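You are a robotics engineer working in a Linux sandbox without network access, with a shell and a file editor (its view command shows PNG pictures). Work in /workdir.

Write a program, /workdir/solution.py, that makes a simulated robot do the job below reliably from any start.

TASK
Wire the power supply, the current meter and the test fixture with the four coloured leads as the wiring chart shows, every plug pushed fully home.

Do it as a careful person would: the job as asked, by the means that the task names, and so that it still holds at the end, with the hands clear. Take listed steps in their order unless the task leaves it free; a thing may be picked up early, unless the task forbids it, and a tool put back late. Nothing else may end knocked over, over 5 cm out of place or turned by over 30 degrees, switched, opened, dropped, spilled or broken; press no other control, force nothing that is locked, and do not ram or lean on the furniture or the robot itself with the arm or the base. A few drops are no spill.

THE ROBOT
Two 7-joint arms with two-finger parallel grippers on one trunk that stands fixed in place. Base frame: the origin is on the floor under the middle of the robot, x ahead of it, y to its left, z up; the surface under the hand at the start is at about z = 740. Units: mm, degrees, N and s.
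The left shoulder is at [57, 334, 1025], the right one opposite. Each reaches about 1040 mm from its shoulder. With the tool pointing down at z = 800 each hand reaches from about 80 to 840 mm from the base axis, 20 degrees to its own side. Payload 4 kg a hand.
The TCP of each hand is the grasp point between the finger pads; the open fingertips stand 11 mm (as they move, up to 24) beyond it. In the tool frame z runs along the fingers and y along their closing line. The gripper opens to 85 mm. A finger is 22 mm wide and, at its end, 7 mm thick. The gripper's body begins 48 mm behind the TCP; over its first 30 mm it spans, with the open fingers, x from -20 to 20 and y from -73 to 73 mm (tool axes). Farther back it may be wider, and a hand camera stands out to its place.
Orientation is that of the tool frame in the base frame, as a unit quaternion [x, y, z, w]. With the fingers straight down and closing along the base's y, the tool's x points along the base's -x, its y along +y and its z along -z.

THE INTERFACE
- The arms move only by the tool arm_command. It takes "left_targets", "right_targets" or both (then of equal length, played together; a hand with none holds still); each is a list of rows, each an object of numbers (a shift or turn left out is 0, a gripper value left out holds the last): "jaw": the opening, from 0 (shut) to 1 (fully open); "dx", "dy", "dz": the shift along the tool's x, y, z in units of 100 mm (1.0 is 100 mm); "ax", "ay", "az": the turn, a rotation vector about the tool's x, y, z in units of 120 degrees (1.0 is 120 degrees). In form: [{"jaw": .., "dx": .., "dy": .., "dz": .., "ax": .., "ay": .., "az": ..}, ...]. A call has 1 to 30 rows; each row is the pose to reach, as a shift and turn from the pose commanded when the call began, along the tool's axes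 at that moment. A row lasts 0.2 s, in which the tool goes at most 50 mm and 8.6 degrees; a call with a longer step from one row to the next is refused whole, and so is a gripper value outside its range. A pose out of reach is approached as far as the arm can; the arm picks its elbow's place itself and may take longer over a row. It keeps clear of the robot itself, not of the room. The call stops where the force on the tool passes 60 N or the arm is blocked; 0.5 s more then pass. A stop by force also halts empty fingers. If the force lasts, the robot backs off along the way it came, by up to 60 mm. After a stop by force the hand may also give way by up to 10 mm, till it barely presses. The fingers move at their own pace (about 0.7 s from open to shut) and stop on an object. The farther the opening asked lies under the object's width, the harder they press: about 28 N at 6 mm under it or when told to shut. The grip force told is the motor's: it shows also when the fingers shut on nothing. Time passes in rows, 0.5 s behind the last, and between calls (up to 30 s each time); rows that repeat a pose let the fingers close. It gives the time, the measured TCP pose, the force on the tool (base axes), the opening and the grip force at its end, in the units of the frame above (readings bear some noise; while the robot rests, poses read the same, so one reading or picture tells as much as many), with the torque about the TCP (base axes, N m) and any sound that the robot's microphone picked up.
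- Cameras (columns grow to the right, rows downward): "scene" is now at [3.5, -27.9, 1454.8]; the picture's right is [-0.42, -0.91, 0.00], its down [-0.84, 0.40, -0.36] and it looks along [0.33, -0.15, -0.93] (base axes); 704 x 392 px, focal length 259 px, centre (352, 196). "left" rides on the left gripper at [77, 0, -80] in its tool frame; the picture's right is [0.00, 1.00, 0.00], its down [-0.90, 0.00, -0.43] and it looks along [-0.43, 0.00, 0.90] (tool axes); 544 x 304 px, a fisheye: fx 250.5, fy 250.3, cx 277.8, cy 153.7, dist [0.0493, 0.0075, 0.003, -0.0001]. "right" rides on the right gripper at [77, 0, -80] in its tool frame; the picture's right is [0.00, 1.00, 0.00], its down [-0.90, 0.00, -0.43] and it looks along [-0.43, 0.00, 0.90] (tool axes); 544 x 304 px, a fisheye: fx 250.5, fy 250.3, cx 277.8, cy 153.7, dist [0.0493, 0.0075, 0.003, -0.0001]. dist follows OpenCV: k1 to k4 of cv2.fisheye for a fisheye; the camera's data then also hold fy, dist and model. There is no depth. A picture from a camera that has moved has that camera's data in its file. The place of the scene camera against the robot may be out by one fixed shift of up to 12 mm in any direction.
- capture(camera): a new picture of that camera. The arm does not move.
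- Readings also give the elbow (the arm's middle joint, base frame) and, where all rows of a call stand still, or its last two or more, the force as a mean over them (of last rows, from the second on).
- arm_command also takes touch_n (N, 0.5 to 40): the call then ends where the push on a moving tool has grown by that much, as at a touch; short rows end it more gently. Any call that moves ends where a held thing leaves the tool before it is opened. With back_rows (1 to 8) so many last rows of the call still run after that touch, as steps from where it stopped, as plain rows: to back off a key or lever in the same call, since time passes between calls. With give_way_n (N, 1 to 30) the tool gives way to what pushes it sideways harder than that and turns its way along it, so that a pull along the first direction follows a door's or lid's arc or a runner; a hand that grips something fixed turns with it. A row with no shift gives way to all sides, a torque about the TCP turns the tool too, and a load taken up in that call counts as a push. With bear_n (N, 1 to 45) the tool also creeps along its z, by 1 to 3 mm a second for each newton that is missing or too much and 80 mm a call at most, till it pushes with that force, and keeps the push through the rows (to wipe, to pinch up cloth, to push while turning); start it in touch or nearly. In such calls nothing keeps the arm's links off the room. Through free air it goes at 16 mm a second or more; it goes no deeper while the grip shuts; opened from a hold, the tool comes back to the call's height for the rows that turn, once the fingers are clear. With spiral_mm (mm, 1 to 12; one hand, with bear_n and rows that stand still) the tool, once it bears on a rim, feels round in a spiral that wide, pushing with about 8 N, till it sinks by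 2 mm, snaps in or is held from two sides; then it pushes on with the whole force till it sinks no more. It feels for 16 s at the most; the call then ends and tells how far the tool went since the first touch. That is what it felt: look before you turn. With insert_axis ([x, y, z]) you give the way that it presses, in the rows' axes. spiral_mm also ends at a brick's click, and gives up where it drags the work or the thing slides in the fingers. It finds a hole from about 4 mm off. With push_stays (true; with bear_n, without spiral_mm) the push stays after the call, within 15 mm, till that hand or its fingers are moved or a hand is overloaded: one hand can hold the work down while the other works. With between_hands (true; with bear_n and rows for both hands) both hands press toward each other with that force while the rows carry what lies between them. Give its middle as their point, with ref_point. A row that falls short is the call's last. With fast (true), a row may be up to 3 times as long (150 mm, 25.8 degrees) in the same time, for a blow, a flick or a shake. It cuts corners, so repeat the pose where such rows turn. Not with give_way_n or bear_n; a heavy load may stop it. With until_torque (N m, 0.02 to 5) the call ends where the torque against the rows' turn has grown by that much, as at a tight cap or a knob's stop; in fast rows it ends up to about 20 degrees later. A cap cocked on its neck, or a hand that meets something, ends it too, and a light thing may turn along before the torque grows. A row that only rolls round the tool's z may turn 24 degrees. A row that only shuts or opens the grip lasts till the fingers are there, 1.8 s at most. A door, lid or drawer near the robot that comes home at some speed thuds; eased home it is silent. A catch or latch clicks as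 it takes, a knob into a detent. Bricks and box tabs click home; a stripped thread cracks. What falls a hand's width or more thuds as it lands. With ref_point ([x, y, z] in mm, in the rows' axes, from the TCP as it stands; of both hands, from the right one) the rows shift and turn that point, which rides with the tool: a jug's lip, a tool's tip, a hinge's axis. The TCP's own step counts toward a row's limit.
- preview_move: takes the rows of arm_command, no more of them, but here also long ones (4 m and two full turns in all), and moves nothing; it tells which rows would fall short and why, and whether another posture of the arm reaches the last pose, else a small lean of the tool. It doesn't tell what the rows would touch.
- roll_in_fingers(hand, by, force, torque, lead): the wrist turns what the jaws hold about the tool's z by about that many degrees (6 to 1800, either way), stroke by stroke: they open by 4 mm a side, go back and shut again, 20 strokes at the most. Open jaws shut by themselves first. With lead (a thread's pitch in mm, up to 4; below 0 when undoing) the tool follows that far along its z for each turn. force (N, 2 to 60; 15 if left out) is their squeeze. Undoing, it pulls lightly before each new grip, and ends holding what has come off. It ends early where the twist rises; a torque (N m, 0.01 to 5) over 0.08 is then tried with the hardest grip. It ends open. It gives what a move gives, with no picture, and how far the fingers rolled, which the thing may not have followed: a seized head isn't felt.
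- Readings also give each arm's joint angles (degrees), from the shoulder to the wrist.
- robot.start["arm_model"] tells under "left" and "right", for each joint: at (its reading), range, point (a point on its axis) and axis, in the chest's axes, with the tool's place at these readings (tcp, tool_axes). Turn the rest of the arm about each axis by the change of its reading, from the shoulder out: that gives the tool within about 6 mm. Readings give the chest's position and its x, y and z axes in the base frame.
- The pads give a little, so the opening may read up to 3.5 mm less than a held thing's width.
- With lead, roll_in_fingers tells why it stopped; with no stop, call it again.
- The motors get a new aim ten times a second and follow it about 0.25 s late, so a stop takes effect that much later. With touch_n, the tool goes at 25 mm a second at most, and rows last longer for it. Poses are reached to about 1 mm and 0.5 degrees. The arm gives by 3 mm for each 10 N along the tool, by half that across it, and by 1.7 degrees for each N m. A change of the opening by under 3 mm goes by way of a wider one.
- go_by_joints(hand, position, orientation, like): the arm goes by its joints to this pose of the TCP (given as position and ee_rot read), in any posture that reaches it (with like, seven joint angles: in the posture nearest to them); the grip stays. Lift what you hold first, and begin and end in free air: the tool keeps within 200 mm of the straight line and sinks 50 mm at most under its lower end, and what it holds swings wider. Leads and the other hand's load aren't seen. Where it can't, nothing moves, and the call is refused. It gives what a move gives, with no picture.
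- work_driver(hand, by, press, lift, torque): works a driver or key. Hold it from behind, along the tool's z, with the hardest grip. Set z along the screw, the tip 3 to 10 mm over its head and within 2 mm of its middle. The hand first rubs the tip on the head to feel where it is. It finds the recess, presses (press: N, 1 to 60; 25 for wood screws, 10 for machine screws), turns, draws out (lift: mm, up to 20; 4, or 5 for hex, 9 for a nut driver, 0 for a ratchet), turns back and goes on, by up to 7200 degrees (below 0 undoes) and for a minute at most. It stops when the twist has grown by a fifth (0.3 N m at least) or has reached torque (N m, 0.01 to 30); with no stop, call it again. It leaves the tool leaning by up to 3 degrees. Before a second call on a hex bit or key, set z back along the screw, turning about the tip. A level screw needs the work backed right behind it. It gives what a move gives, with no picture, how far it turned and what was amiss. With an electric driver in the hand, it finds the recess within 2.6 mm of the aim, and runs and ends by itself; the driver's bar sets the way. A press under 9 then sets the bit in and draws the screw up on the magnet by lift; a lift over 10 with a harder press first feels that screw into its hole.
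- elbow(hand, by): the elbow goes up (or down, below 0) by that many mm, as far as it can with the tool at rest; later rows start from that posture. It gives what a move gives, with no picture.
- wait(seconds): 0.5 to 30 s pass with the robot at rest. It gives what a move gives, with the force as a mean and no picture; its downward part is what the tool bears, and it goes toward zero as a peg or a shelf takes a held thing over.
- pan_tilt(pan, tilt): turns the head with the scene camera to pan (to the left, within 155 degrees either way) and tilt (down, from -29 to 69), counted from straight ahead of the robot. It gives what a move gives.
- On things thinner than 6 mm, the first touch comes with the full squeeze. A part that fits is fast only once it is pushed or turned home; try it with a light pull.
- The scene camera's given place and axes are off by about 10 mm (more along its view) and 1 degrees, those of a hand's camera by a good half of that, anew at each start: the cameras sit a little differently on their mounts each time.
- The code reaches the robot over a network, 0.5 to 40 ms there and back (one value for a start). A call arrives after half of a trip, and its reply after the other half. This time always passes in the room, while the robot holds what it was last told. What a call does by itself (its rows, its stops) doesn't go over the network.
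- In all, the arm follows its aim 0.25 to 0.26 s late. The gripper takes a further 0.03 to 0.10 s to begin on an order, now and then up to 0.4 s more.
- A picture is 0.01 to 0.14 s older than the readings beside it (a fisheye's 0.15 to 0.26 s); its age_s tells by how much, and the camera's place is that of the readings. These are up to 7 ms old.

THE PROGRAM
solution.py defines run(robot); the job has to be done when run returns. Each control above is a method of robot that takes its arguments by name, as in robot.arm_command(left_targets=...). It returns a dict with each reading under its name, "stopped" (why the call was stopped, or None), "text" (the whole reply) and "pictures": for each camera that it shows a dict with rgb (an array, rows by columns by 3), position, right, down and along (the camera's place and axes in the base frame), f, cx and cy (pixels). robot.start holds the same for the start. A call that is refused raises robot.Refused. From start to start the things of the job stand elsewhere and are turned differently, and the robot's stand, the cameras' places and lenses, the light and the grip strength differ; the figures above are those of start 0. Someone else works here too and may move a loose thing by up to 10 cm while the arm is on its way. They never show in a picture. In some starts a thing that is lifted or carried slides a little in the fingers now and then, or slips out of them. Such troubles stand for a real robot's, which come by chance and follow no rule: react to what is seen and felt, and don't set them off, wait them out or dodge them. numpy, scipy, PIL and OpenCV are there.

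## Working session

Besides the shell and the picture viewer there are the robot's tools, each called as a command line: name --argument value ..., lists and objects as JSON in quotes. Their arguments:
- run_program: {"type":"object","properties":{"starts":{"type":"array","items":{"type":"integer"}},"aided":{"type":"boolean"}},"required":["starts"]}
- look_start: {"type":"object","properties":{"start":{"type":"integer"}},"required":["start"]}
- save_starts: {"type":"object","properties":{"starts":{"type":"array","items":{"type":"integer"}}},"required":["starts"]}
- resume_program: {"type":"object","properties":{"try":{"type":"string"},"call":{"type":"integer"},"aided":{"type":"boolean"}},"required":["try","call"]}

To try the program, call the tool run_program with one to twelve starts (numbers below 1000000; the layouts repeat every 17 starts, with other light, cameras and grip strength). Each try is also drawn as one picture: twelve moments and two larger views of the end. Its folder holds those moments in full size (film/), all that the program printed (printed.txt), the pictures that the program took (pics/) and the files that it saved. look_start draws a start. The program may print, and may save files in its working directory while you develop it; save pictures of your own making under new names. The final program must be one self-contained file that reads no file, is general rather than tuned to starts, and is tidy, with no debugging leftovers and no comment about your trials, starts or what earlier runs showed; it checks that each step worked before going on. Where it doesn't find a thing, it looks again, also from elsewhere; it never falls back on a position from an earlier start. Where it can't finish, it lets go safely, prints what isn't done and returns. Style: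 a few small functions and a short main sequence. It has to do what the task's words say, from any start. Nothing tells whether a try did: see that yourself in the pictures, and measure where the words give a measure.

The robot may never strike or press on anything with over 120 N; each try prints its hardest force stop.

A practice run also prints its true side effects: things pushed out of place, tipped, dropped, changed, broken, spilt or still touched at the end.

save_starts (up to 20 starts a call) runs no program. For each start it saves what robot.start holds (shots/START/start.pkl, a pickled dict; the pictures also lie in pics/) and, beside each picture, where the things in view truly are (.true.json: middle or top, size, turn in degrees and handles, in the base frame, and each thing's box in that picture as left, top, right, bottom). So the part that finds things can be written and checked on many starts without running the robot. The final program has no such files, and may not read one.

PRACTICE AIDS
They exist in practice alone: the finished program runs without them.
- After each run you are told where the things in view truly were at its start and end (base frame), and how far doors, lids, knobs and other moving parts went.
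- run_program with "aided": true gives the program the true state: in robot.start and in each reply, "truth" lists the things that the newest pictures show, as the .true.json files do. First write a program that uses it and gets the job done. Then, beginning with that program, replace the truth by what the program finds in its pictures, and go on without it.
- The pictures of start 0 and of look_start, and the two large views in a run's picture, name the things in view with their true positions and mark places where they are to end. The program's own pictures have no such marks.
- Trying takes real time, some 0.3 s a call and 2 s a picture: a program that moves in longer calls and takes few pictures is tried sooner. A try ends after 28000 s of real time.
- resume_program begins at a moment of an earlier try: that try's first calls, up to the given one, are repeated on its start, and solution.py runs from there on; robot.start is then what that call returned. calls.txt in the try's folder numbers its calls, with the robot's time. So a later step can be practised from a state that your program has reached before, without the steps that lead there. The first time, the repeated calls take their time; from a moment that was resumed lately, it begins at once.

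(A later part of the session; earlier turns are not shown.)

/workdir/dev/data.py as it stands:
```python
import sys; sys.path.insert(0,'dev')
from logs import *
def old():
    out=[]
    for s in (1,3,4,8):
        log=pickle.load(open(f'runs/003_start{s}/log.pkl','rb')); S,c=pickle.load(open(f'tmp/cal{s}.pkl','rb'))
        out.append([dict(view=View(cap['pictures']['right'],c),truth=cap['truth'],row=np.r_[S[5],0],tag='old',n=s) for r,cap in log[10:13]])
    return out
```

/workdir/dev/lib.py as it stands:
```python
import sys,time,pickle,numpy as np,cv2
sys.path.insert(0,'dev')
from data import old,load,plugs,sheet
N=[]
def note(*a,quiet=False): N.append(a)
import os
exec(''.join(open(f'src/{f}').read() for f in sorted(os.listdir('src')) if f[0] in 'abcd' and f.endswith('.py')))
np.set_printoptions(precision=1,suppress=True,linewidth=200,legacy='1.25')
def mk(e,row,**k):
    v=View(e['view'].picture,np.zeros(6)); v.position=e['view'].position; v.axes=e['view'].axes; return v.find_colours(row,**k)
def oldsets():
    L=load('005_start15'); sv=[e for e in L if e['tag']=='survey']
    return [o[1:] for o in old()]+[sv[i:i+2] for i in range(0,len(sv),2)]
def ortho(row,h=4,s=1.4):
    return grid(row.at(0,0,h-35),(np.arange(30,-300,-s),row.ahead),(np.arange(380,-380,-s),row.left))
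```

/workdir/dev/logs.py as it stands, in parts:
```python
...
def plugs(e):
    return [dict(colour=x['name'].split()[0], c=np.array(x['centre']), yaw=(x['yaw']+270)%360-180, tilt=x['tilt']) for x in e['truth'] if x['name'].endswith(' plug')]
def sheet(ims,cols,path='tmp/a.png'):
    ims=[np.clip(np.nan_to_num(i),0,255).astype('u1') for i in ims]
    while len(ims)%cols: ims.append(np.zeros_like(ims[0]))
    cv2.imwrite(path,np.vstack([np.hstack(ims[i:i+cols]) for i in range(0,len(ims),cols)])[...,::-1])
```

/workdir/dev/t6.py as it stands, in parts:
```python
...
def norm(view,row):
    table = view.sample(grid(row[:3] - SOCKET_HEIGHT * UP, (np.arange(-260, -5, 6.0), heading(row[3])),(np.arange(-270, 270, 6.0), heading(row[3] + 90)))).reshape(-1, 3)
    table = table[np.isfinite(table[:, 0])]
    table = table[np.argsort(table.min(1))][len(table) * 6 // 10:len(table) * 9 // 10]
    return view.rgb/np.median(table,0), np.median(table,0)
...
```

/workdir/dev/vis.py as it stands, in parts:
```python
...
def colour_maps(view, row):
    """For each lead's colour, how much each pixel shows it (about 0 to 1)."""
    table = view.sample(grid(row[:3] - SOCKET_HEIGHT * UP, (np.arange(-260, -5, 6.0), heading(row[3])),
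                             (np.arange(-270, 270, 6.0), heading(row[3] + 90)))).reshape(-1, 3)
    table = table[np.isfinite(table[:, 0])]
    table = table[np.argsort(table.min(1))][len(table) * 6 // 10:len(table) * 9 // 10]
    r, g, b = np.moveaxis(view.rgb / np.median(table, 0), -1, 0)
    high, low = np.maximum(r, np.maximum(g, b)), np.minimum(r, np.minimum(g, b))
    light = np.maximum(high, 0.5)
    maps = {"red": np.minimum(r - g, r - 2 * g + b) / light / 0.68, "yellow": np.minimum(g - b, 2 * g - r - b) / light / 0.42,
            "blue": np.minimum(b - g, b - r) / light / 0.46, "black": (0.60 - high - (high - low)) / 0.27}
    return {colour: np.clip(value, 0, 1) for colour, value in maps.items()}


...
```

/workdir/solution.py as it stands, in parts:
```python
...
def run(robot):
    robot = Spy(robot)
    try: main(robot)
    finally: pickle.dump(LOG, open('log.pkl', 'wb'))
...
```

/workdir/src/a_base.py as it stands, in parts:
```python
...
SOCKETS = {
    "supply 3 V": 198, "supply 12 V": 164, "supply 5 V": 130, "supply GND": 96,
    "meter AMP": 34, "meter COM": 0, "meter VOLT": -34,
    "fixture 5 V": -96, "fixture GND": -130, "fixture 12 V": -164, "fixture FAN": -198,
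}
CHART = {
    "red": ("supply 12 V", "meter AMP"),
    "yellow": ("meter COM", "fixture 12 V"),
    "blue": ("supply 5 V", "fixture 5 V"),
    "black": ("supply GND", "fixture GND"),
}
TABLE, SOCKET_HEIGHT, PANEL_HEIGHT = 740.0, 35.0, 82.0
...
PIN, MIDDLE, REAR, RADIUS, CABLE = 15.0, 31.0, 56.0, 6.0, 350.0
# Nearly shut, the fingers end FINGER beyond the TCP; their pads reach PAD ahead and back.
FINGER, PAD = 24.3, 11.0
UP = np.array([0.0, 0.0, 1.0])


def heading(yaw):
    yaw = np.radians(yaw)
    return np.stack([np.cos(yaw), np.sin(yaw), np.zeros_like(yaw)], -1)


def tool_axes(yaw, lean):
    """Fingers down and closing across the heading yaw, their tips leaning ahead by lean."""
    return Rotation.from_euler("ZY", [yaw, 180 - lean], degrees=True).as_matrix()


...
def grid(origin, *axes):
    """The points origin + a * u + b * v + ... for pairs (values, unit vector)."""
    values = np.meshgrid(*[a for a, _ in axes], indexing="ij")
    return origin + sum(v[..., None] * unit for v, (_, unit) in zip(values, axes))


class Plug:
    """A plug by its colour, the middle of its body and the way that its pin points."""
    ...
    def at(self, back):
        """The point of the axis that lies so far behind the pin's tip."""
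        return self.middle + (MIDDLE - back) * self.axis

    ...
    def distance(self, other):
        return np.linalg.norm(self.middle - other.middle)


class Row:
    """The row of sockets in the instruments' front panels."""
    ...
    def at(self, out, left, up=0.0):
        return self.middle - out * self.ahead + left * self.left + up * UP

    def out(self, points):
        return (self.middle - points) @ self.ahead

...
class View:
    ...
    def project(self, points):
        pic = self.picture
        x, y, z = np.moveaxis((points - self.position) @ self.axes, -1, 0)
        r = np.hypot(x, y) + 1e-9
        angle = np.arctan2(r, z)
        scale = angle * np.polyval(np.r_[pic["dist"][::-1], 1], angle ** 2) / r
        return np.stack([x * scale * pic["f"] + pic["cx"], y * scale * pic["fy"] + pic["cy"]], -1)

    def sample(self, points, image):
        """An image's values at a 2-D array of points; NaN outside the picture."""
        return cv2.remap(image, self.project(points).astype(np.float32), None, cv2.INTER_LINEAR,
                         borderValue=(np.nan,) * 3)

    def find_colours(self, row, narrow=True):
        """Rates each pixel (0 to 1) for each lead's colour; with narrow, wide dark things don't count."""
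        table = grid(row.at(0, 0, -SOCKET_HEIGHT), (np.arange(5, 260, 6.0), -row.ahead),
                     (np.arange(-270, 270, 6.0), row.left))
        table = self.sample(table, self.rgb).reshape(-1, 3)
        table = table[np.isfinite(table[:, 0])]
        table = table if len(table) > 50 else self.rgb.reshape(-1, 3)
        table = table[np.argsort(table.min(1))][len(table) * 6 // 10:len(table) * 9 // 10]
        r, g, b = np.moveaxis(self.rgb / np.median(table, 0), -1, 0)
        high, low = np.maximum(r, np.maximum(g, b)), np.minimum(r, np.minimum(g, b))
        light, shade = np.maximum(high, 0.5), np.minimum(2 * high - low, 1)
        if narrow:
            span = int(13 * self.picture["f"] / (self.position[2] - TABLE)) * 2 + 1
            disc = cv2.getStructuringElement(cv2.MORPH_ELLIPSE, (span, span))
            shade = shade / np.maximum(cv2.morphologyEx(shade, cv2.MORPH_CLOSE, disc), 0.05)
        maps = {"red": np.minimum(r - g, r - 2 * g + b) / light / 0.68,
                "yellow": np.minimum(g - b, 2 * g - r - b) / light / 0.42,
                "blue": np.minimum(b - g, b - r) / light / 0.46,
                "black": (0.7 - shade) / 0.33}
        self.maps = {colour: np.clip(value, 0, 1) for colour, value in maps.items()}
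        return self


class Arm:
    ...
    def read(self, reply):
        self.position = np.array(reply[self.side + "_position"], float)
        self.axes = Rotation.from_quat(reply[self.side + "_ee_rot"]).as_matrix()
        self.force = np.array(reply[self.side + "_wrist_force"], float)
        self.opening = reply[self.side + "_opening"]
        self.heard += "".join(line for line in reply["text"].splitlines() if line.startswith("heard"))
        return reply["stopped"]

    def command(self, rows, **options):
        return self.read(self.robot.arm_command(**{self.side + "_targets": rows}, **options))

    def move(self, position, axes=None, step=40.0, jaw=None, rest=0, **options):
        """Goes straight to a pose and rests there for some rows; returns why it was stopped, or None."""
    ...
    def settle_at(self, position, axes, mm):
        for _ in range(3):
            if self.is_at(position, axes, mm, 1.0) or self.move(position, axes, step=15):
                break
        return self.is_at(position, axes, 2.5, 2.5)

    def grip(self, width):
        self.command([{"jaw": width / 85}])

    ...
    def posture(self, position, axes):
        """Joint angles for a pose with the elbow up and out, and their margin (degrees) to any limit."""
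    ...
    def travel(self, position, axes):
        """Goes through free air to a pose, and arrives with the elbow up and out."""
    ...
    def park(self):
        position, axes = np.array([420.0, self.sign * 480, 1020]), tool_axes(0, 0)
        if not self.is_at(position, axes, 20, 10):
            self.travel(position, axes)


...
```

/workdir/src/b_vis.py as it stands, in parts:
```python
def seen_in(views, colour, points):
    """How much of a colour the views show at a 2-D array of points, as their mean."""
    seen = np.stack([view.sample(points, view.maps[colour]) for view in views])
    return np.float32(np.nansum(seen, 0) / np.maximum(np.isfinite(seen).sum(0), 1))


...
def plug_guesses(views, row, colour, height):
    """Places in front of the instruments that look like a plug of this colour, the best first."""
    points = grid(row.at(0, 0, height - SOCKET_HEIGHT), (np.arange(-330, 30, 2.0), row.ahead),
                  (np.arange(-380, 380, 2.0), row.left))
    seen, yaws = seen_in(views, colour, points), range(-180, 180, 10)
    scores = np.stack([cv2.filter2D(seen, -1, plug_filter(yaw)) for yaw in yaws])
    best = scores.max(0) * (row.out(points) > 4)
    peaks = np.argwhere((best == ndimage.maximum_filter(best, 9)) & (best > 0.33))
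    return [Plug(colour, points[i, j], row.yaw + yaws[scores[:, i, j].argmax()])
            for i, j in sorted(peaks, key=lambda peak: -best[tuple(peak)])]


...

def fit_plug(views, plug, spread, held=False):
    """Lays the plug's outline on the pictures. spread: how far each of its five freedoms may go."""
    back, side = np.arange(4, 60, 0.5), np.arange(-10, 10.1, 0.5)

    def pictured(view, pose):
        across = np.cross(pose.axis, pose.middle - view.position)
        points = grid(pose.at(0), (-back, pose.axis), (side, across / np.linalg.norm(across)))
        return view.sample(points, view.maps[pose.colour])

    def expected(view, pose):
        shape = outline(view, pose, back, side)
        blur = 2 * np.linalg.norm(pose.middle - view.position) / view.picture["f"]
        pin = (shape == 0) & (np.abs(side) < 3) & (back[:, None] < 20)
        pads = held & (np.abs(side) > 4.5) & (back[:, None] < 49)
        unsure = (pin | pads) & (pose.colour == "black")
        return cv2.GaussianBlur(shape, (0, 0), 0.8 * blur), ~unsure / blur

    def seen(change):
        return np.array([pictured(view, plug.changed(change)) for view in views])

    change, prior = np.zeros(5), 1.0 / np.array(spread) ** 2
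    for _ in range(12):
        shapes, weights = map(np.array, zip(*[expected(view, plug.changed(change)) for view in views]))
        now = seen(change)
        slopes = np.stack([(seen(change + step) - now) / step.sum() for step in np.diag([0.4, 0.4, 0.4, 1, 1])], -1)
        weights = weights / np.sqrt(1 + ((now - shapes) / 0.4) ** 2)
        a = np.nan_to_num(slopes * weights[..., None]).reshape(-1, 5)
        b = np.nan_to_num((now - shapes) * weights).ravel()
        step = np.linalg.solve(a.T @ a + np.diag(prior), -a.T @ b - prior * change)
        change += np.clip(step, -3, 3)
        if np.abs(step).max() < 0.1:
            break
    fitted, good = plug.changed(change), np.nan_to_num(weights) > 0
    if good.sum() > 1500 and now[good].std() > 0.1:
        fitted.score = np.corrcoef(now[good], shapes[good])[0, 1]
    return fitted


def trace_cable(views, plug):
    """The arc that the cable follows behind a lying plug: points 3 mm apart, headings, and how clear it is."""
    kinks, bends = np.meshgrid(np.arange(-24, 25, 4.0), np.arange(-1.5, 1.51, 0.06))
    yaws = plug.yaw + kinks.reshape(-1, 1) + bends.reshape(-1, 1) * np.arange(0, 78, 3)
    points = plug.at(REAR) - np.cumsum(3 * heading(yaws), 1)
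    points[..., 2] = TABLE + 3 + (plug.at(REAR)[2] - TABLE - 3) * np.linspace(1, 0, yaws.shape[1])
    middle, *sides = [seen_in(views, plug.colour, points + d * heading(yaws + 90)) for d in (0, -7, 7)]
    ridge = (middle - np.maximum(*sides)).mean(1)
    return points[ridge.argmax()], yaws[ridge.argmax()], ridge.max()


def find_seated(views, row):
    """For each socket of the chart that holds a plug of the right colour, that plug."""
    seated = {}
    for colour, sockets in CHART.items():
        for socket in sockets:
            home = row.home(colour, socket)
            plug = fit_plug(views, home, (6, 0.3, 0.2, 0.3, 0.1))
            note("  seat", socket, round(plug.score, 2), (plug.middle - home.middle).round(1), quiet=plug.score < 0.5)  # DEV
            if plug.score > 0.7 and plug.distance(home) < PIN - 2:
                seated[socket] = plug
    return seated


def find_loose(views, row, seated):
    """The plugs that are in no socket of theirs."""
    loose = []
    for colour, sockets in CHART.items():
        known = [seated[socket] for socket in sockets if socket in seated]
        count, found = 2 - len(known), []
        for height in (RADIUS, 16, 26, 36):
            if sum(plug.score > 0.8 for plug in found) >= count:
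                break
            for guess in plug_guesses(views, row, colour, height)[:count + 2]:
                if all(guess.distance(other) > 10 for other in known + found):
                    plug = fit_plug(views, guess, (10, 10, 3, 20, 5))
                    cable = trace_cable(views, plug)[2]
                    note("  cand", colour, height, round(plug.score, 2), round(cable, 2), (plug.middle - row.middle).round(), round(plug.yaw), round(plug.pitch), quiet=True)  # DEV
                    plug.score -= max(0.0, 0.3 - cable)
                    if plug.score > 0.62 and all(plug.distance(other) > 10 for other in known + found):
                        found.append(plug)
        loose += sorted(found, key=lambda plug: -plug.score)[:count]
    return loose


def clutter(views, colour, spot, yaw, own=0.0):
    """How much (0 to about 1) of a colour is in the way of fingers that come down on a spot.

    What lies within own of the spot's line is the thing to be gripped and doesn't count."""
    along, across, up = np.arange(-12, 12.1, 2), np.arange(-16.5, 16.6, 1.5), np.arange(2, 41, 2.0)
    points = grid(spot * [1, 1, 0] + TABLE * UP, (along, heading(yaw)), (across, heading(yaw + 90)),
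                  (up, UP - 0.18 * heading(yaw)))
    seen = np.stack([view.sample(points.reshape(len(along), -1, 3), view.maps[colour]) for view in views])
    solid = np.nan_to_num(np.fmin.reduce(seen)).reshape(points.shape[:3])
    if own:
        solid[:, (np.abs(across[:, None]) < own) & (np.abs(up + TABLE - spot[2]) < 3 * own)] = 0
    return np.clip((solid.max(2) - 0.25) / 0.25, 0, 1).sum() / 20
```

View /workdir/tmp/a.png

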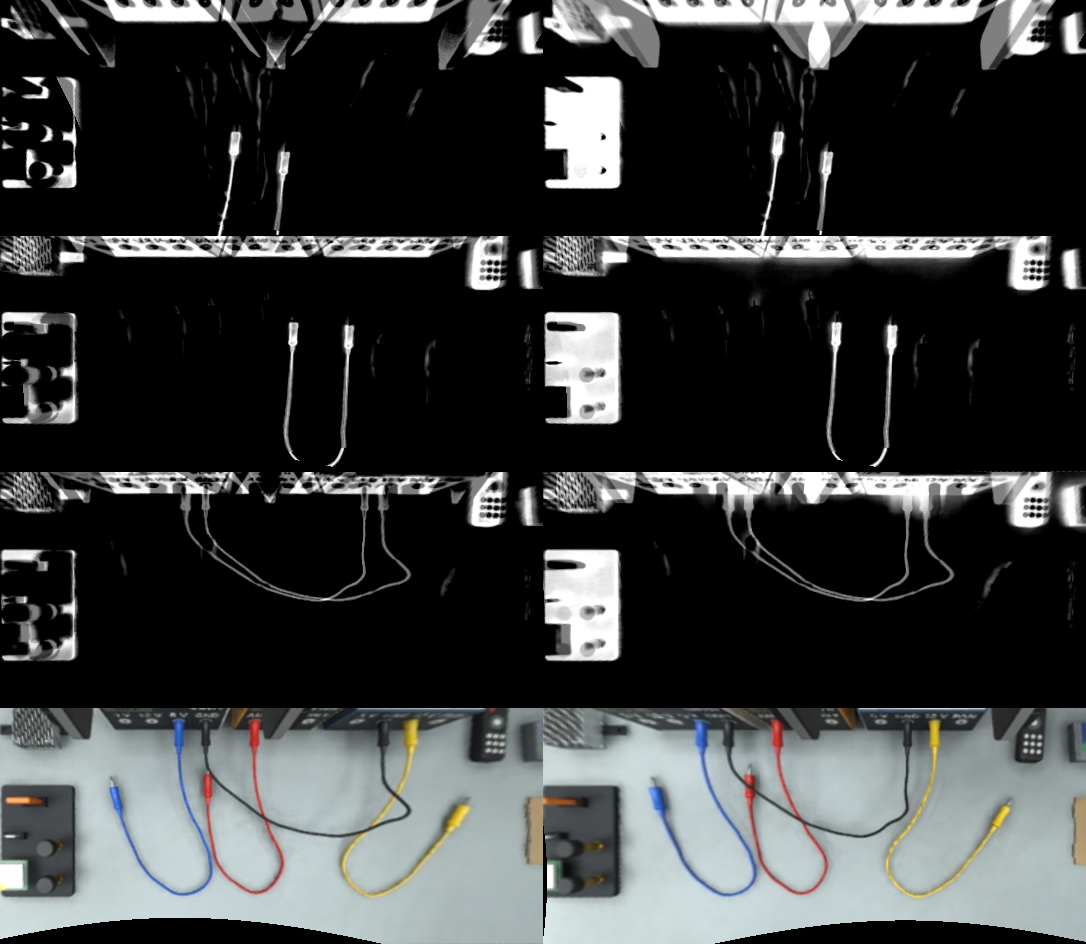

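```bash
cd /workdir; python3 - <<'E'
import re
s=open('src/a_base.py').read()
a=s.index('        light, shade ='); b=s.index('        maps = {"red"')
s=s[:a]+'        light = np.maximum(high, 0.5)\n'+s[b:]
s=s.replace('"black": (0.7 - shade) / 0.33}','"black": (0.63 - 2 * high + low) / 0.27}')
s=s.replace('def find_colours(self, row, narrow=True):','def find_colours(self, row):').replace("for each lead's colour; with narrow, wide dark things don't count.","for each lead's colour, in the light that the table shows.")
open('src/a_base.py','w').write(s)
s=open('src/b_vis.py').read()
s=s.replace('''def fit_plug(views, plug, spread, held=False):
    """Lays the plug's outline on the pictures. spread: how far each of its five freedoms may go."""''','''def fit_plug(views, plug, spread, dark=(0, 0)):
    """Lays the plug's outline on the pictures. spread: how far each of its five freedoms may go.

    dark: up to how far back, and from how far aside, a black plug has something dark behind it."""''')
s=s.replace('''        pads = held & (np.abs(side) > 4.5) & (back[:, None] < 49)
        unsure = (pin | pads) & (pose.colour == "black")''','''        unsure = (pin | (back[:, None] < dark[0]) & (np.abs(side) >= dark[1])) & (pose.colour == "black")''')
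s=s.replace('(6, 0.3, 0.2, 0.3, 0.1))','(6, 0.3, 0.2, 0.3, 0.1), (37, 0))')
s=s.replace('good.sum() > 1500','good.sum() > 1200')
a=s.index('def clutter(')
s=s[:a]+'''def clutter(views, colour, spot, yaw, own):
    """How much (1 is a cable right across) of a colour is in the way of fingers that come down on a spot.

    The thing to be gripped, of colour own, lies there along yaw and doesn't count."""
    along, across, up = np.arange(-12, 12.1, 2), np.arange(-16.5, 16.6, 1.5), np.arange(2, 41, 2.0)
    points = grid(spot * [1, 1, 0] + TABLE * UP, (along, heading(yaw)), (across, heading(yaw + 90)),
                  (up, UP - 0.18 * heading(yaw))).reshape(len(along), -1, 3)
    solid = np.nan_to_num(np.fmin.reduce([view.sample(points, view.maps[colour]) for view in views]))
    if colour == own:
        normals = [np.cross(heading(yaw), spot - view.position) for view in views]
        solid[np.all([np.abs((points - spot) @ n) < 10 * np.linalg.norm(n) for n in normals], 0)] = 0
    return np.clip((solid.reshape(-1, len(up)).max(1) - 0.25) / 0.25, 0, 1).sum() / 40

'''
open('src/b_vis.py','w').write(s)
E
cat > dev/t7.py <<'E'
exec(open('dev/lib.py').read())
for es in oldsets():
    N.clear(); row=Row(es[0]['row'][:3],es[0]['row'][3]); t=time.time(); views=[mk(e,row) for e in es]
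    T=plugs(es[0])+plugs(es[1]); seated=find_seated(views,row); loose=find_loose(views,row,seated); out=[]
    for f in loose:
        q=min([p for p in T if p['colour']==f.colour],key=lambda p:np.linalg.norm(p['c']-f.at(23.5))); d=f.at(23.5)-q['c']
        cl={c[:3]:round(float(clutter(views,c,f.at(32.5),f.yaw,f.colour)),1) for c in CHART}
        out.append(f"{f.colour[:3]} {f.score:.2f} {np.abs(d).max():.0f}"+''.join(f' {k}{v}' for k,v in cl.items() if v))
    print(es[0]['n'],'%.1fs'%(time.time()-t),len(seated),len(loose),'|'.join(out),' seatB',*['%.2f/%.1f'%(a[2],a[3][0]) for a in N if a[0]=='  seat' and 'GND' in a[1]], 'candB',*['%.2f/%.2f'%(a[3],a[4]) for a in N if a[0]=='  cand' and a[1]=='black'][:4])
E
python3 dev/t7.py
```

```text
1 5.1s 0 8 red 0.98 1|red 0.98 1 bla0.1|yel 0.98 1|yel 0.98 2|blu 0.98 1|blu 0.98 1|bla 0.91 3|bla 0.90 6 blu0.1  seatB 0.28/2.3 0.27/2.1 candB 0.91/0.88 0.78/0.03 0.69/0.04 0.90/0.77
3 9.4s 0 8 red 0.98 1|red 0.98 1|yel 0.98 1|yel 0.79 3 bla3.0|blu 0.98 1|blu 0.91 3|bla 0.91 2|bla 0.90 3  seatB 0.13/3.3 0.21/3.0 candB 0.94/0.14 0.90/0.76 0.59/0.36 0.91/0.78
4 5.1s 0 8 red 0.99 2|red 0.98 1|yel 0.98 2 bla0.1|yel 0.98 2 bla0.1|blu 0.99 3|blu 0.98 2 red0.3 bla0.1|bla 0.92 3|bla 0.90 3  seatB 0.24/2.1 0.20/2.4 candB 0.92/0.81 0.90/0.80 0.81/0.11 0.61/0.07
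8 5.5s 0 8 red 0.98 1 bla0.1|red 0.98 1 bla0.2|yel 0.99 1|yel 0.98 1|blu 0.98 1|blu 0.98 1 bla0.2|bla 0.87 1 bla2.3|bla 0.82 1 bla2.5  seatB 0.26/3.0 0.19/3.0 candB 0.87/0.84 0.75/0.06 0.62/-0.04 0.82/0.82
41 4.6s 0 8 red 0.98 1|red 0.98 1|yel 0.98 2|yel 0.97 2|blu 0.98 1|blu 0.98 1|bla 0.96 3|bla 0.94 2  seatB 0.15/7.6 0.00/5.1 candB 0.81/0.19 0.94/0.83 0.96/0.81 0.69/0.35
83 4.8s 1 7 red 0.98 1|red 0.98 1|yel 0.98 2|yel 0.97 3|blu 0.98 2|bla 0.96 3|bla 0.94 3  seatB 0.26/6.5 0.14/8.5 candB 0.94/0.79 0.63/0.40 0.96/0.83 0.69/-0.00
129 4.8s 2 6 red 0.98 1|yel 0.98 2|yel 0.97 3|blu 0.99 2|bla 0.96 3|bla 0.95 2  seatB 0.26/8.4 0.00/6.1 candB 0.95/0.84 0.79/0.13 0.96/0.84 0.68/0.35
172 4.3s 3 5 red 0.98 1|yel 0.97 3|yel 0.94 3 bla0.6|blu 0.98 2|bla 0.95 2  seatB 0.24/8.7 0.95/-0.0 candB 0.95/0.86 0.68/0.34 0.83/0.01
219 4.1s 4 4 red 0.98 3|yel 0.97 1 bla0.2|blu 0.98 3|bla 0.96 3  seatB 0.00/0.0 0.93/-3.0 candB 0.96/0.88 0.67/0.37 0.61/0.34
266 2.9s 5 3 red 0.96 3 bla0.5|yel 0.97 2|blu 0.98 3  seatB 0.98/-0.4 0.93/-2.1 candB
309 3.3s 5 3 red 0.91 4|yel 0.97 2 bla0.1|blu 0.99 2  seatB 0.98/-0.4 0.94/-2.2 candB
347 2.6s 6 2 yel 0.97 1|blu 0.99 3  seatB 0.98/-0.7 0.94/-2.2 candB
387 3.6s 6 2 yel 0.81 21|blu 0.98 3  seatB 0.98/-0.7 0.93/-2.1 candB
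430 0.8s 8 0   seatB 0.94/-1.2 0.82/-3.8 candB
```

```bash
cd /workdir; cat > dev/t8.py <<'E'
exec(open('dev/lib.py').read())
S=oldsets(); ims=[]
for es in (S[12],):
    row=Row(es[0]['row'][:3],es[0]['row'][3]); P=ortho(row,35)
    vs=[mk(e,row) for e in es]
    ims+=[v.sample(P,v.rgb) for v in vs]+[cv2.rotate(v.rgb,cv2.ROTATE_180)[:236,:543] for v in vs]
sheet(ims,2)
import cProfile,pstats
es=S[4]; views=[mk(e,row) for e in es]
cProfile.run('find_loose(views,row,find_seated(views,row))','tmp/prof'); pstats.Stats('tmp/prof').sort_stats('tottime').print_stats(6)
E
python3 dev/t8.py | tail -12 | cut -c1-150
```

```text
   Ordered by: internal time
   List reduced from 200 to 6 due to restriction <6>

   ncalls  tottime  percall  cumtime  percall filename:lineno(function)
     1802    0.875    0.000    1.309    0.001 <string>:108(project)
      144    0.824    0.006    0.824    0.006 {filter2D}
     5232    0.424    0.000    0.424    0.000 <string>:50(<genexpr>)
     1802    0.213    0.000    0.213    0.000 {remap}
```

View /workdir/tmp/a.png

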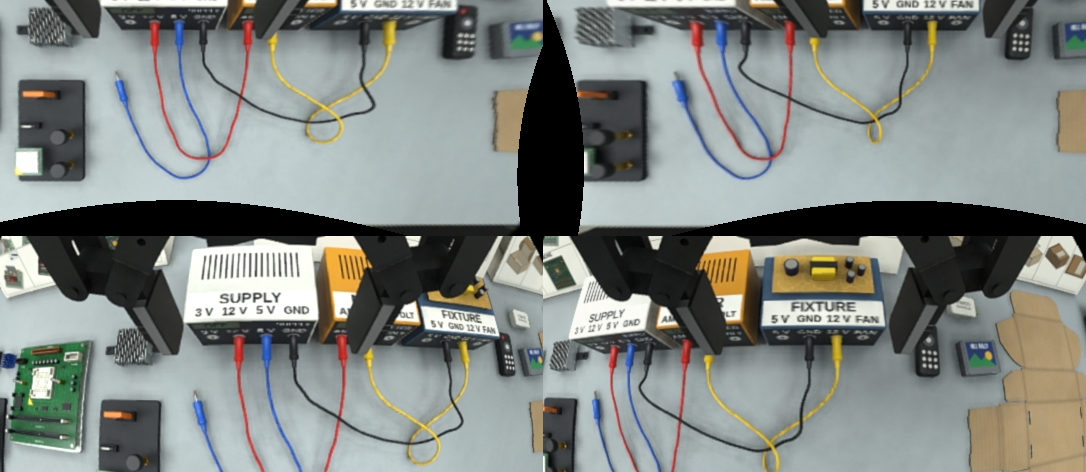

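```bash
cd /workdir; python3 - <<'E'
s=open('src/b_vis.py').read()
s=s.replace('''    ridge = (middle - np.maximum(*sides)).mean(1)
''','''    in_view = seen_in(views, "any", points).sum(1)
    ridge = (middle - np.maximum(*sides)).sum(1) / np.maximum(in_view, 12)
''')
s=s.replace('''plug.score -= max(0.0, 0.3 - cable)''','''plug.score -= max(0.0, (0.55 if colour == "black" else 0.25) - cable)''')
s=s.replace("for yaw in yaws])\n    best","for yaw in yaws])\n    best").replace("range(-180, 180, 10)","range(-180, 180, 15)")
s=s.replace("for _ in range(12):\n        shapes","for _ in range(9):\n        shapes")
s=s.replace("np.arange(-24, 25, 4.0), np.arange(-1.5, 1.51, 0.06)","np.arange(-24, 25, 4.0), np.arange(-1.5, 1.51, 0.1)")
open('src/b_vis.py','w').write(s)
s=open('src/a_base.py').read()
s=s.replace('''"black": (0.63 - 2 * high + low) / 0.27}''','''"black": (0.63 - 2 * high + low) / 0.27, "any": np.ones_like(high)}''')
s=s.replace('''        x, y, z = np.moveaxis((points - self.position) @ self.axes, -1, 0)''','''        x, y, z = np.moveaxis(np.float32((points - self.position) @ self.axes), -1, 0)''') if 0 else s
s=s.replace('''    values = np.meshgrid(*[a for a, _ in axes], indexing="ij")''','''    values = np.meshgrid(*[a for a, _ in axes], indexing="ij", sparse=True)''')
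s=s.replace("FINGER, PAD = 24.3, 11.0\n","FINGER, PAD = 24.3, 11.0\n# The pads take a plug GRIP behind its tip; they come down on it, and leave it, opened to JAW.\nGRIP, JAW = 33.0, 19.0\n")
open('src/a_base.py','w').write(s)
E
cat > src/c_plan.py <<'E'

class Survey:
    """What two pictures from above show: the plugs in their sockets, and the loose ones."""

    def __init__(self, arm, row, shift=(0, 0)):
        self.row, self.views = row, []
        for left in sorted((120, -120), key=lambda left: np.linalg.norm(row.at(0, left) - arm.position)):
            arm.move(row.at(50 + shift[0], left + shift[1], 245), tool_axes(row.yaw, -15), step=48, jaw=85, rest=2)
            self.views.append(arm.look().find_colours(row))
            tag("survey")  # DEV
        self.seated = find_seated(self.views, row)
        self.loose = find_loose(self.views, row, self.seated)

    def in_the_way(self, spot, yaw, own):
        return {colour: clutter(self.views, colour, spot, yaw, own) for colour in CHART}


def lead_path(a, b):
    """Roughly where a lead lies whose plugs are at a and b."""
    t = np.linspace(0, 1, 60)[:, None]
    for reach in np.arange(40, 400, 15):
        path = ((1 - t) ** 3 * a.at(REAR) + 3 * (1 - t) ** 2 * t * a.at(REAR + reach)
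                + 3 * (1 - t) * t ** 2 * b.at(REAR + reach) + t ** 3 * b.at(REAR))
        if np.linalg.norm(np.diff(path, axis=0), axis=1).sum() > CABLE:
            break
    return np.vstack([a.at(MIDDLE), path, b.at(MIDDLE)])


def plan(survey, troubles):
    """The plug and socket to go on with, such that the cables cover as few loose plugs as possible."""
    row, loose = survey.row, survey.loose
    options = [(k, socket) for k, plug in enumerate(loose) for socket in CHART[plug.colour]
               if socket not in survey.seated]
    measured = [survey.in_the_way(plug.at(GRIP), plug.yaw, plug.colour) for plug in loose]
    note("  loose", [(p.colour, round(p.score, 2), (p.middle - row.at(0, 0, -35)).round().astype(int).tolist(), round(p.yaw), round(p.pitch), {c: round(float(v), 2) for c, v in m.items() if v > 0.05}) for p, m in zip(loose, measured)])  # DEV

    @functools.lru_cache(None)
    def risks(colour, made):
        """For each loose plug, the chance that this lead covers it after these moves."""
        ends = [plug for plug in survey.seated.values() if plug.colour == colour]
        ends += [row.home(colour, dict(made)[k]) if k in dict(made) else plug
                 for k, plug in enumerate(loose) if plug.colour == colour]
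        if not made or len(ends) < 2:
            return [np.clip((m[colour] - 0.1) / 0.25, 0, 1.5) for m in measured]
        path = lead_path(*ends)[:, :2]
        gaps = [np.linalg.norm(path - plug.at(GRIP)[:2], axis=1).min() for plug in loose]
        return [(plug.colour != colour) / (1 + np.exp((gap - 24) / 9)) for plug, gap in zip(loose, gaps)]

    @functools.lru_cache(None)
    def best(made):
        covers = np.sum([risks(c, frozenset(m for m in made if loose[m[0]].colour == c)) for c in CHART], 0)
        choices = []
        for k, socket in options:
            if all(k != j and socket != other for j, other in made):
                way = loose[k].distance(row.home(None, socket)) / 300
                failed = 0 if made else sum(np.linalg.norm(loose[k].middle - spot) < 15 for spot in troubles)
                cost = (10 * covers[k] + way ** 2 + 6 * failed) * 0.95 ** len(made)
                choices.append((cost + best(made | {(k, socket)})[0], k, socket))
        return min(choices, default=(0.0, None, None))

    cost, k, socket = best(frozenset())
    note("  plan", round(cost, 1), k, socket)  # DEV
    return (None, None) if k is None else (loose[k], socket)

E
cat > src/d_act.py <<'E'

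def grasp_pose(row, spot, yaw, pitch=0.0):
    """The tool's pose that takes what lies at a spot, leaning as little as keeps the hand off the instruments."""
    corners = np.array([(x, side * y, z) for side in (-1, 1)
                        for x, y, z in ((-20, 62, -48), (-20, 48, -25), (-14, 30, 0), (-PAD, 17, FINGER))])
    for lean in (10, 17, 24, 31):
        axes = tool_axes(yaw, max(lean + pitch, 0))
        deep = min(8.0, (spot[2] - TABLE - 0.3 - PAD * abs(axes[2, 0])) / -axes[2, 2])
        position = spot - (FINGER - deep) * axes[:, 2]
        points = position + corners @ axes.T
        if np.all((row.out(points) > 2) | (points[:, 2] > TABLE + PANEL_HEIGHT + 3)):
            break
    return position, axes


def choose_arm(arms, current, poses):
    """The arm that reaches all these poses best, or None; the other arm is parked."""
    margins = [min(arm.posture(*pose)[1] for pose in poses) + 10 * (arm is current) for arm in arms]
    note("  margins", np.round(margins))  # DEV
    if max(margins) < 0:
        return None
    chosen = current if margins[arms.index(current)] > 32 else arms[int(np.argmax(margins))]
    if chosen is not current:
        current.park()
    return chosen


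def laid_flat(plug):
    """The plug as lying on the table, unless it was seen to be clear of it."""
    if plug.middle[2] > TABLE + RADIUS + 4.5 or abs(plug.pitch) > 8:
        return plug
    return Plug(plug.colour, plug.middle * [1, 1, 0] + (TABLE + RADIUS) * UP, plug.yaw)


def approach(arm, row, plug):
    """Looks at a plug from just above it; returns it as seen from there, or None if it is gone."""
    position, axes = grasp_pose(row, plug.at(GRIP), plug.yaw, plug.pitch)
    arm.travel(position * [1, 1, 0] + (TABLE + 180) * UP, axes)
    arm.move(position + 55 * UP, axes, step=25, jaw=JAW, rest=2)
    dark = (37, 0) if row.out(plug.middle) < 30 else (0, 0)
    seen = fit_plug([arm.look().find_colours(row)], plug, (8, 8, 0.01, 10, 0.01), dark)
    tag("hover", colour=plug.colour, plug=seen.__dict__)  # DEV
    note("  hover", round(seen.score, 2), (seen.middle - plug.middle).round(1), round(seen.yaw - plug.yaw))  # DEV
    return seen if seen.score > 0.7 and seen.distance(plug) < 10 else None


def pinch(arm, position, axes, widths):
    """Comes down to a pose by feel and shuts the fingers; tells whether they hold something of such width."""
    arm.move(position + 18 * UP, axes, step=15)
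    if not arm.settle_at(position + 18 * UP, axes, 1.0):
        note("  unreached", (arm.position - position).round(1))  # DEV
        return False
    touched = arm.move(position, axes, step=2.5, touch_n=4)
    note("  down", (arm.position - position).round(1), arm.force, bool(touched))  # DEV
    if touched and arm.position[2] > position[2] + 1.5:
        snap(arm, "blocked")  # DEV
        return False
    arm.grip(0)
    note("  shut", arm.opening, arm.force)  # DEV
    return widths[0] < arm.opening < widths[1]


def let_go(arm):
    """Opens the fingers a little and lifts them clear."""
    if arm.opening < JAW - 2:
        arm.grip(JAW + 2)
    arm.move(arm.position + 40 * UP, step=12)
    arm.move(arm.position * [1, 1, 0] + (TABLE + 165) * UP)


class Hold:
    """How a plug sits in the fingers: its tip in the tool's axes, and the tool's lean that makes it level."""

    def __init__(self, arm, plug):
        self.arm, self.colour = arm, plug.colour
        self.note(plug)

    def note(self, plug):
        self.tip = self.arm.axes.T @ (plug.at(0) - self.arm.position) * [1, 0, 1]
        self.lean = np.degrees(np.arcsin(-self.arm.axes[2, 0])) - plug.pitch

    def plug(self):
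        ahead = self.arm.axes @ tool_axes(0, self.lean)[0]
        middle = self.arm.position + self.arm.axes @ self.tip - MIDDLE * ahead
        return Plug(self.colour, middle, np.degrees(np.arctan2(ahead[1], ahead[0])), np.degrees(np.arcsin(ahead[2])))

    def pose(self, tip, yaw):
        axes = tool_axes(yaw, self.lean)
        return tip - axes @ self.tip, axes

    def is_firm(self, row):
        """Whether the plug is still in the fingers, about as it was taken."""
        if self.arm.opening < 9.5:
            return False
        meant = self.plug()
        seen = fit_plug([self.arm.look().find_colours(row)], meant, (5, 2, 0.01, 2, 10), (49, 4.5))
        slid = (seen.middle - meant.middle) @ meant.axis
        tag("held", colour=self.colour, plug=meant.__dict__)  # DEV
        note("  held", round(seen.score, 2), round(slid, 1), round(seen.pitch - meant.pitch), self.arm.opening, truth_of(meant))  # DEV
        return True


def push_home(hold, row):
    """Pushes the held plug in till it sinks no more; tells whether it was heard to snap home."""
    arm = hold.arm
    for force in (18, 26):
        arm.command([{}] * 2, bear_n=force, spiral_mm=5, insert_axis=(arm.axes.T @ row.ahead).tolist())
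        depth = -row.out(hold.plug().at(0))
        note("  pushed", force, round(depth, 1), arm.heard, arm.opening)  # DEV
        if "snap" in arm.heard or abs(depth - PIN) > 4:
            break
    return "snap" in arm.heard


def insert(hold, row, socket):
    """Carries the held plug over the other cables to its socket and plugs it in; tells whether it is home."""
    arm = hold.arm

    def pose(out, up):
        return hold.pose(row.at(out, SOCKETS[socket], up + 0.9), row.yaw)

    arm.move(arm.position + (TABLE + SOCKET_HEIGHT + 25 - hold.plug().middle[2]) * UP, step=15)
    arm.move(*pose(55, 25), step=24, rest=2)
    if not hold.is_firm(row):
        return False
    arm.move(*pose(8, 22), step=20)
    arm.move(*pose(8, 0), step=10)
    if not arm.settle_at(*pose(8, 0), 0.5) or not hold.is_firm(row):
        return False
    arm.heard = ""
    touched = arm.move(*pose(-5, 0), step=1.3, touch_n=5)
    note("  entered", round(-row.out(hold.plug().at(0)), 1), arm.force, bool(touched))  # DEV
    return push_home(hold, row)


def put_down(hold, survey, socket):
    """Lays the held plug on a clear part of the table near its socket."""
    arm, row = hold.arm, survey.row

    def cost(place):
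        spot = row.at(place[0] + GRIP, place[1], RADIUS - SOCKET_HEIGHT)
        return sum(survey.in_the_way(spot, row.yaw, None).values()) + np.hypot(place[0], place[1] - SOCKETS[socket]) / 400

    arm.move(arm.position - max(25 - row.out(hold.plug().at(0)), 0) * row.ahead, step=5)
    out, left = min(itertools.product((30, 60, 90, 120), SOCKETS[socket] + np.arange(-80, 81, 20)), key=cost)
    arm.move(arm.position + (TABLE + SOCKET_HEIGHT + 25 - hold.plug().middle[2]) * UP, step=15)
    arm.move(*hold.pose(row.at(out, left, 25), row.yaw), step=24)
    arm.move(*hold.pose(row.at(out, left, RADIUS + 1 - SOCKET_HEIGHT), row.yaw), step=4, touch_n=4)
    note("  put down", out, left)  # DEV


def wire(arm, survey, plug, socket):
    """Takes a plug and pushes it home in a socket; tells whether that worked."""
    row, done = survey.row, False
    plug = approach(arm, row, plug)
    if plug and pinch(arm, *grasp_pose(row, plug.at(GRIP), plug.yaw, plug.pitch), (10, 14.5)):
        hold = Hold(arm, plug)
        snap(arm, "shut", colour=plug.colour)  # DEV
        arm.heard = ""
        done = push_home(hold, row) if socket in survey.seated else insert(hold, row, socket)
        if not done and socket not in survey.seated and arm.opening > 3:
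            snap(arm, "failed", colour=plug.colour)  # DEV
            put_down(hold, survey, socket)
    let_go(arm)
    return done


def wire_all(arms, row):
    """Plugs in lead after lead, looking afresh each time; returns the sockets that aren't done."""
    arm, troubles, shifts = arms[0], [], itertools.cycle(((70, 40), (0, -50), (70, -40), (0, 50)))
    for _ in range(24):
        survey = Survey(arm, row)
        if len(survey.seated) + len(survey.loose) < 8:
            note("  missing", len(survey.seated), len(survey.loose))  # DEV
            survey = max(survey, Survey(arm, row, next(shifts)), key=lambda s: len(s.seated) + len(s.loose))
        shallow = [socket for socket, plug in survey.seated.items() if row.out(plug.at(PIN)) > 5.5]
        missing = shallow + [socket for pair in CHART.values() for socket in pair if socket not in survey.seated]
        note("SURVEY", len(survey.seated), shallow, stamp())  # DEV
        if not missing:
            break
        plug, socket = (survey.seated[shallow[0]], shallow[0]) if shallow else plan(survey, troubles)
        if plug:
            plug, home = laid_flat(plug), row.home(plug.colour, socket)
            note("TAKE", plug.colour, (plug.middle - row.middle).round(), socket)  # DEV
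            chosen = choose_arm(arms, arm, [grasp_pose(row, p.at(GRIP), p.yaw, p.pitch) for p in (plug, home)])
            arm = chosen or arm
            if not chosen or not wire(arm, survey, plug, socket):
                note("  FAILED")  # DEV
                troubles.append(plug.middle)
    return missing


def run(robot):
    arms = [Arm(robot, "left"), Arm(robot, "right")]
    row = locate_sockets(arms)
    missing = wire_all(arms, row) if row else [socket for pair in CHART.values() for socket in pair]
    for arm in arms:
        arm.park()
    print("Not done: " + ", ".join(missing) if missing else "All four leads are plugged in as the chart shows.")
E
cat > src/z_dev.py <<'E'

# ---- development logging ----
import pickle, traceback, time
np.set_printoptions(precision=1, suppress=True, linewidth=200, legacy='1.25')
LOG, STATE = [], {}
def note(*a, quiet=False):
    if 'out' not in STATE: STATE['out'] = open('out.txt', 'w'); STATE['all'] = open('all.txt', 'w')
    print(*a, file=STATE['all'], flush=True)
    if not quiet: print(*a, file=STATE['out'], flush=True)
def stamp(): return 'call %d t=%.0f' % (STATE['spy'].n, STATE['spy'].time)
def tag(name, **info): LOG[-1].update(tag=name, **info)
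def snap(arm, name, **info):
    if SNAPS: arm.look(); tag(name, **info)
def truth_of(plug):
    T = [x for x in LOG[-1]['truth'] or [] if x['name'] == plug.colour + ' plug']
    if not T: return ''
    q = min(T, key=lambda x: np.linalg.norm(x['centre'] - plug.at(23))); d = q['centre'] - plug.at(23)
    return 'true', np.array([d @ plug.axis, d @ plug.across, d[2]]), round((q['yaw'] + 270 - plug.yaw) % 360 - 180), q['tilt']
class Spy:
    def __init__(self, robot):
        self.r = robot; self.start = robot.start; self.Refused = robot.Refused; self.n = 0; self.time = 0
    def __getattr__(self, name):
        def f(**kw):
            r = getattr(self.r, name)(**kw); self.n += 1; self.time = r.get('time', self.time)
            extra = [l[:130] for l in r['text'].split('\n') if not l.startswith(('time', 'left_', 'right_', 'chest', 'head', 'left joints', 'right joints', 'taken'))]
            if extra: note('    #', self.n, name, extra, quiet=all(('as much as was asked' in l or 'sank and bears' in l or l == 'heard: snap') for l in extra))
            self.last = r
            return r
        return f
_look = Arm.look
def look(arm):
    v = _look(arm); pic = dict(v.picture); pic['rgb'] = cv2.imencode('.png', np.asarray(pic['rgb']))[1]
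    LOG.append(dict(tag='', n=arm.robot.n, pic=pic, mount=arm.mount, truth=arm.robot.last.get('truth'), p=arm.position, R=arm.axes, w=arm.opening, side=arm.side))
    return v
Arm.look = look
_locate = locate_sockets
def locate_sockets(arms):
    if PRESET:
        row = Row(np.array(PRESET[:3]), PRESET[3]); arms[0].mount, arms[1].mount = np.array(PRESET[4:]).reshape(2, 6)
        if arms[0].position[2] < 900: arms[0].move(arms[0].position * [1, 1, 0] + 910 * UP)
        if arms[1].position[2] < 900: arms[1].move(arms[1].position * [1, 1, 0] + 910 * UP)
        if abs(arms[1].position[1] + 480) > 30: arms.reverse()
    else: row = _locate(arms)
    if row: LOG.append(dict(tag='row', row=np.r_[row.middle, row.yaw]))
    return row
_run = run
def run(robot):
    STATE['spy'] = Spy(robot)
    try: _run(STATE['spy'])
    except Exception: note(traceback.format_exc()); raise
    finally: note('END', stamp()); pickle.dump(LOG, open('log.pkl', 'wb'))
E
cat > build.py <<'E'
import sys,os,re
mode=sys.argv[1]
s=''.join(open(f'src/{f}').read() for f in sorted(os.listdir('src')) if f[0] in 'abcd' and f.endswith('.py'))
if mode=='final':
    s=''.join(l for l in s.splitlines(True) if not l.rstrip().endswith('# DEV'))
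else:
    preset=None
    if len(sys.argv)>2:
        l=[l for l in open(f'runs/{sys.argv[2]}/out.txt') if l.startswith('row')][0]; preset=eval(l[l.index('['):l.index(']')+1])
    s+=open('src/z_dev.py').read()+f"SNAPS = {mode=='snaps'}\nPRESET = {preset}\n"
    if preset: s+="_n=note\n"+f"def locate_sockets(arms,f=locate_sockets):\n    note('row',PRESET); return f(arms)\n"
compile(s,'solution.py','exec'); open('solution.py','w').write(s); print(len(s.splitlines()),'lines')
E
python3 build.py snaps; python3 dev/t7.py | cut -c1-150 | head -6; cat > dev/t9.py <<'E'
exec(open('dev/lib.py').read())
for es in oldsets()[:6]:
    row=Row(es[0]['row'][:3],es[0]['row'][3]); s=Survey.__new__(Survey); s.row=row; s.views=[mk(e,row) for e in es]
    s.seated=find_seated(s.views,row); s.loose=find_loose(s.views,row,s.seated); t=time.time(); p,k=plan(s,[])
    print(N[-1],p.colour,p.middle-row.middle,'%.1f'%(time.time()-t), grasp_pose(row,laid_flat(p).at(GRIP),p.yaw)[0])
class A: pass
a=A(); p=Plug('red',np.array([400,20,746.]),30); a.position,a.axes=grasp_pose(row,p.at(GRIP),30); h=Hold(a,p); print(h.tip,h.lean,h.plug().__dict__)
E
python3 dev/t9.py
```

```text
782 lines
1 3.5s 0 8 red 0.98 1|red 0.98 1 bla0.1|yel 0.98 1|yel 0.98 2|blu 0.98 1|blu 0.98 1|bla 0.90 4|bla 0.88 5 blu0.2  seatB 0.27/1.9 0.26/1.7 candB 0.78/0
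3 6.3s 0 8 red 0.98 1|red 0.98 1|yel 0.98 1|yel 0.79 4 bla2.9|blu 0.98 1|blu 0.91 3|bla 0.90 3|bla 0.90 3  seatB 0.11/2.6 0.19/2.2 candB 0.93/0.31 0.9
4 3.9s 0 8 red 0.99 2|red 0.98 1|yel 0.98 2 bla0.1|yel 0.98 2 bla0.1|blu 0.99 2|blu 0.98 2 red0.3 bla0.1|bla 0.91 3|bla 0.89 2  seatB 0.23/1.7 0.18/1.
8 3.7s 0 8 red 0.98 1 bla0.1|red 0.98 1 bla0.2|yel 0.99 1|yel 0.98 1|blu 0.98 1|blu 0.98 1 bla0.2|bla 0.87 1 bla2.3|bla 0.82 1 bla2.5  seatB 0.25/2.5 
41 3.5s 0 8 red 0.98 1|red 0.98 1|yel 0.98 2|yel 0.97 2|blu 0.98 1|blu 0.98 1|bla 0.96 3|bla 0.94 2  seatB 0.16/7.4 0.00/5.1 candB 0.80/0.33 0.94/0.77
83 3.8s 1 7 red 0.98 1|red 0.98 1|yel 0.98 2|yel 0.97 3|blu 0.98 2|bla 0.96 3|bla 0.94 3  seatB 0.26/6.5 0.00/7.9 candB 0.94/0.76 0.96/0.81 0.65/0.78 
('  plan', 4.0, 2, 'fixture 12 V') yellow [ -69.  -145.   -30.5] 1.0 [531.8 -79.1 766.1]
('  plan', 2.3, 1, 'meter AMP') red [-130.5   90.5  -29.8] 0.6 [368.8 203.2 766.1]
('  plan', 2.7, 7, 'fixture GND') black [-111.1  -99.8  -31.3] 0.6 [ 438.3 -189.8  766.1]
('  plan', 19.3, 2, 'fixture 12 V') yellow [ -62.  -128.2  -29.8] 1.4 [ 487.7 -165.1  766.1]
('  plan', 2.8, 0, 'meter AMP') red [-86.3  81.4 -29.4] 1.0 [412.9  93.2 766.1]
('  plan', 2.5, 1, 'meter AMP') red [-77.2   4.1 -29.9] 0.4 [422.   15.9 766.1]
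[-32.5  -0.   26.2] 9.999999999999998 {'colour': 'red', 'middle': array([400.,  20., 746.]), 'yaw': 30.0, 'pitch': 1.412024459051185e-16, 'across': array([-0.5,  0.9,  0. ]), 'axis': array([0.9, 0.5, 0. ]), 'score': 0.0}
```

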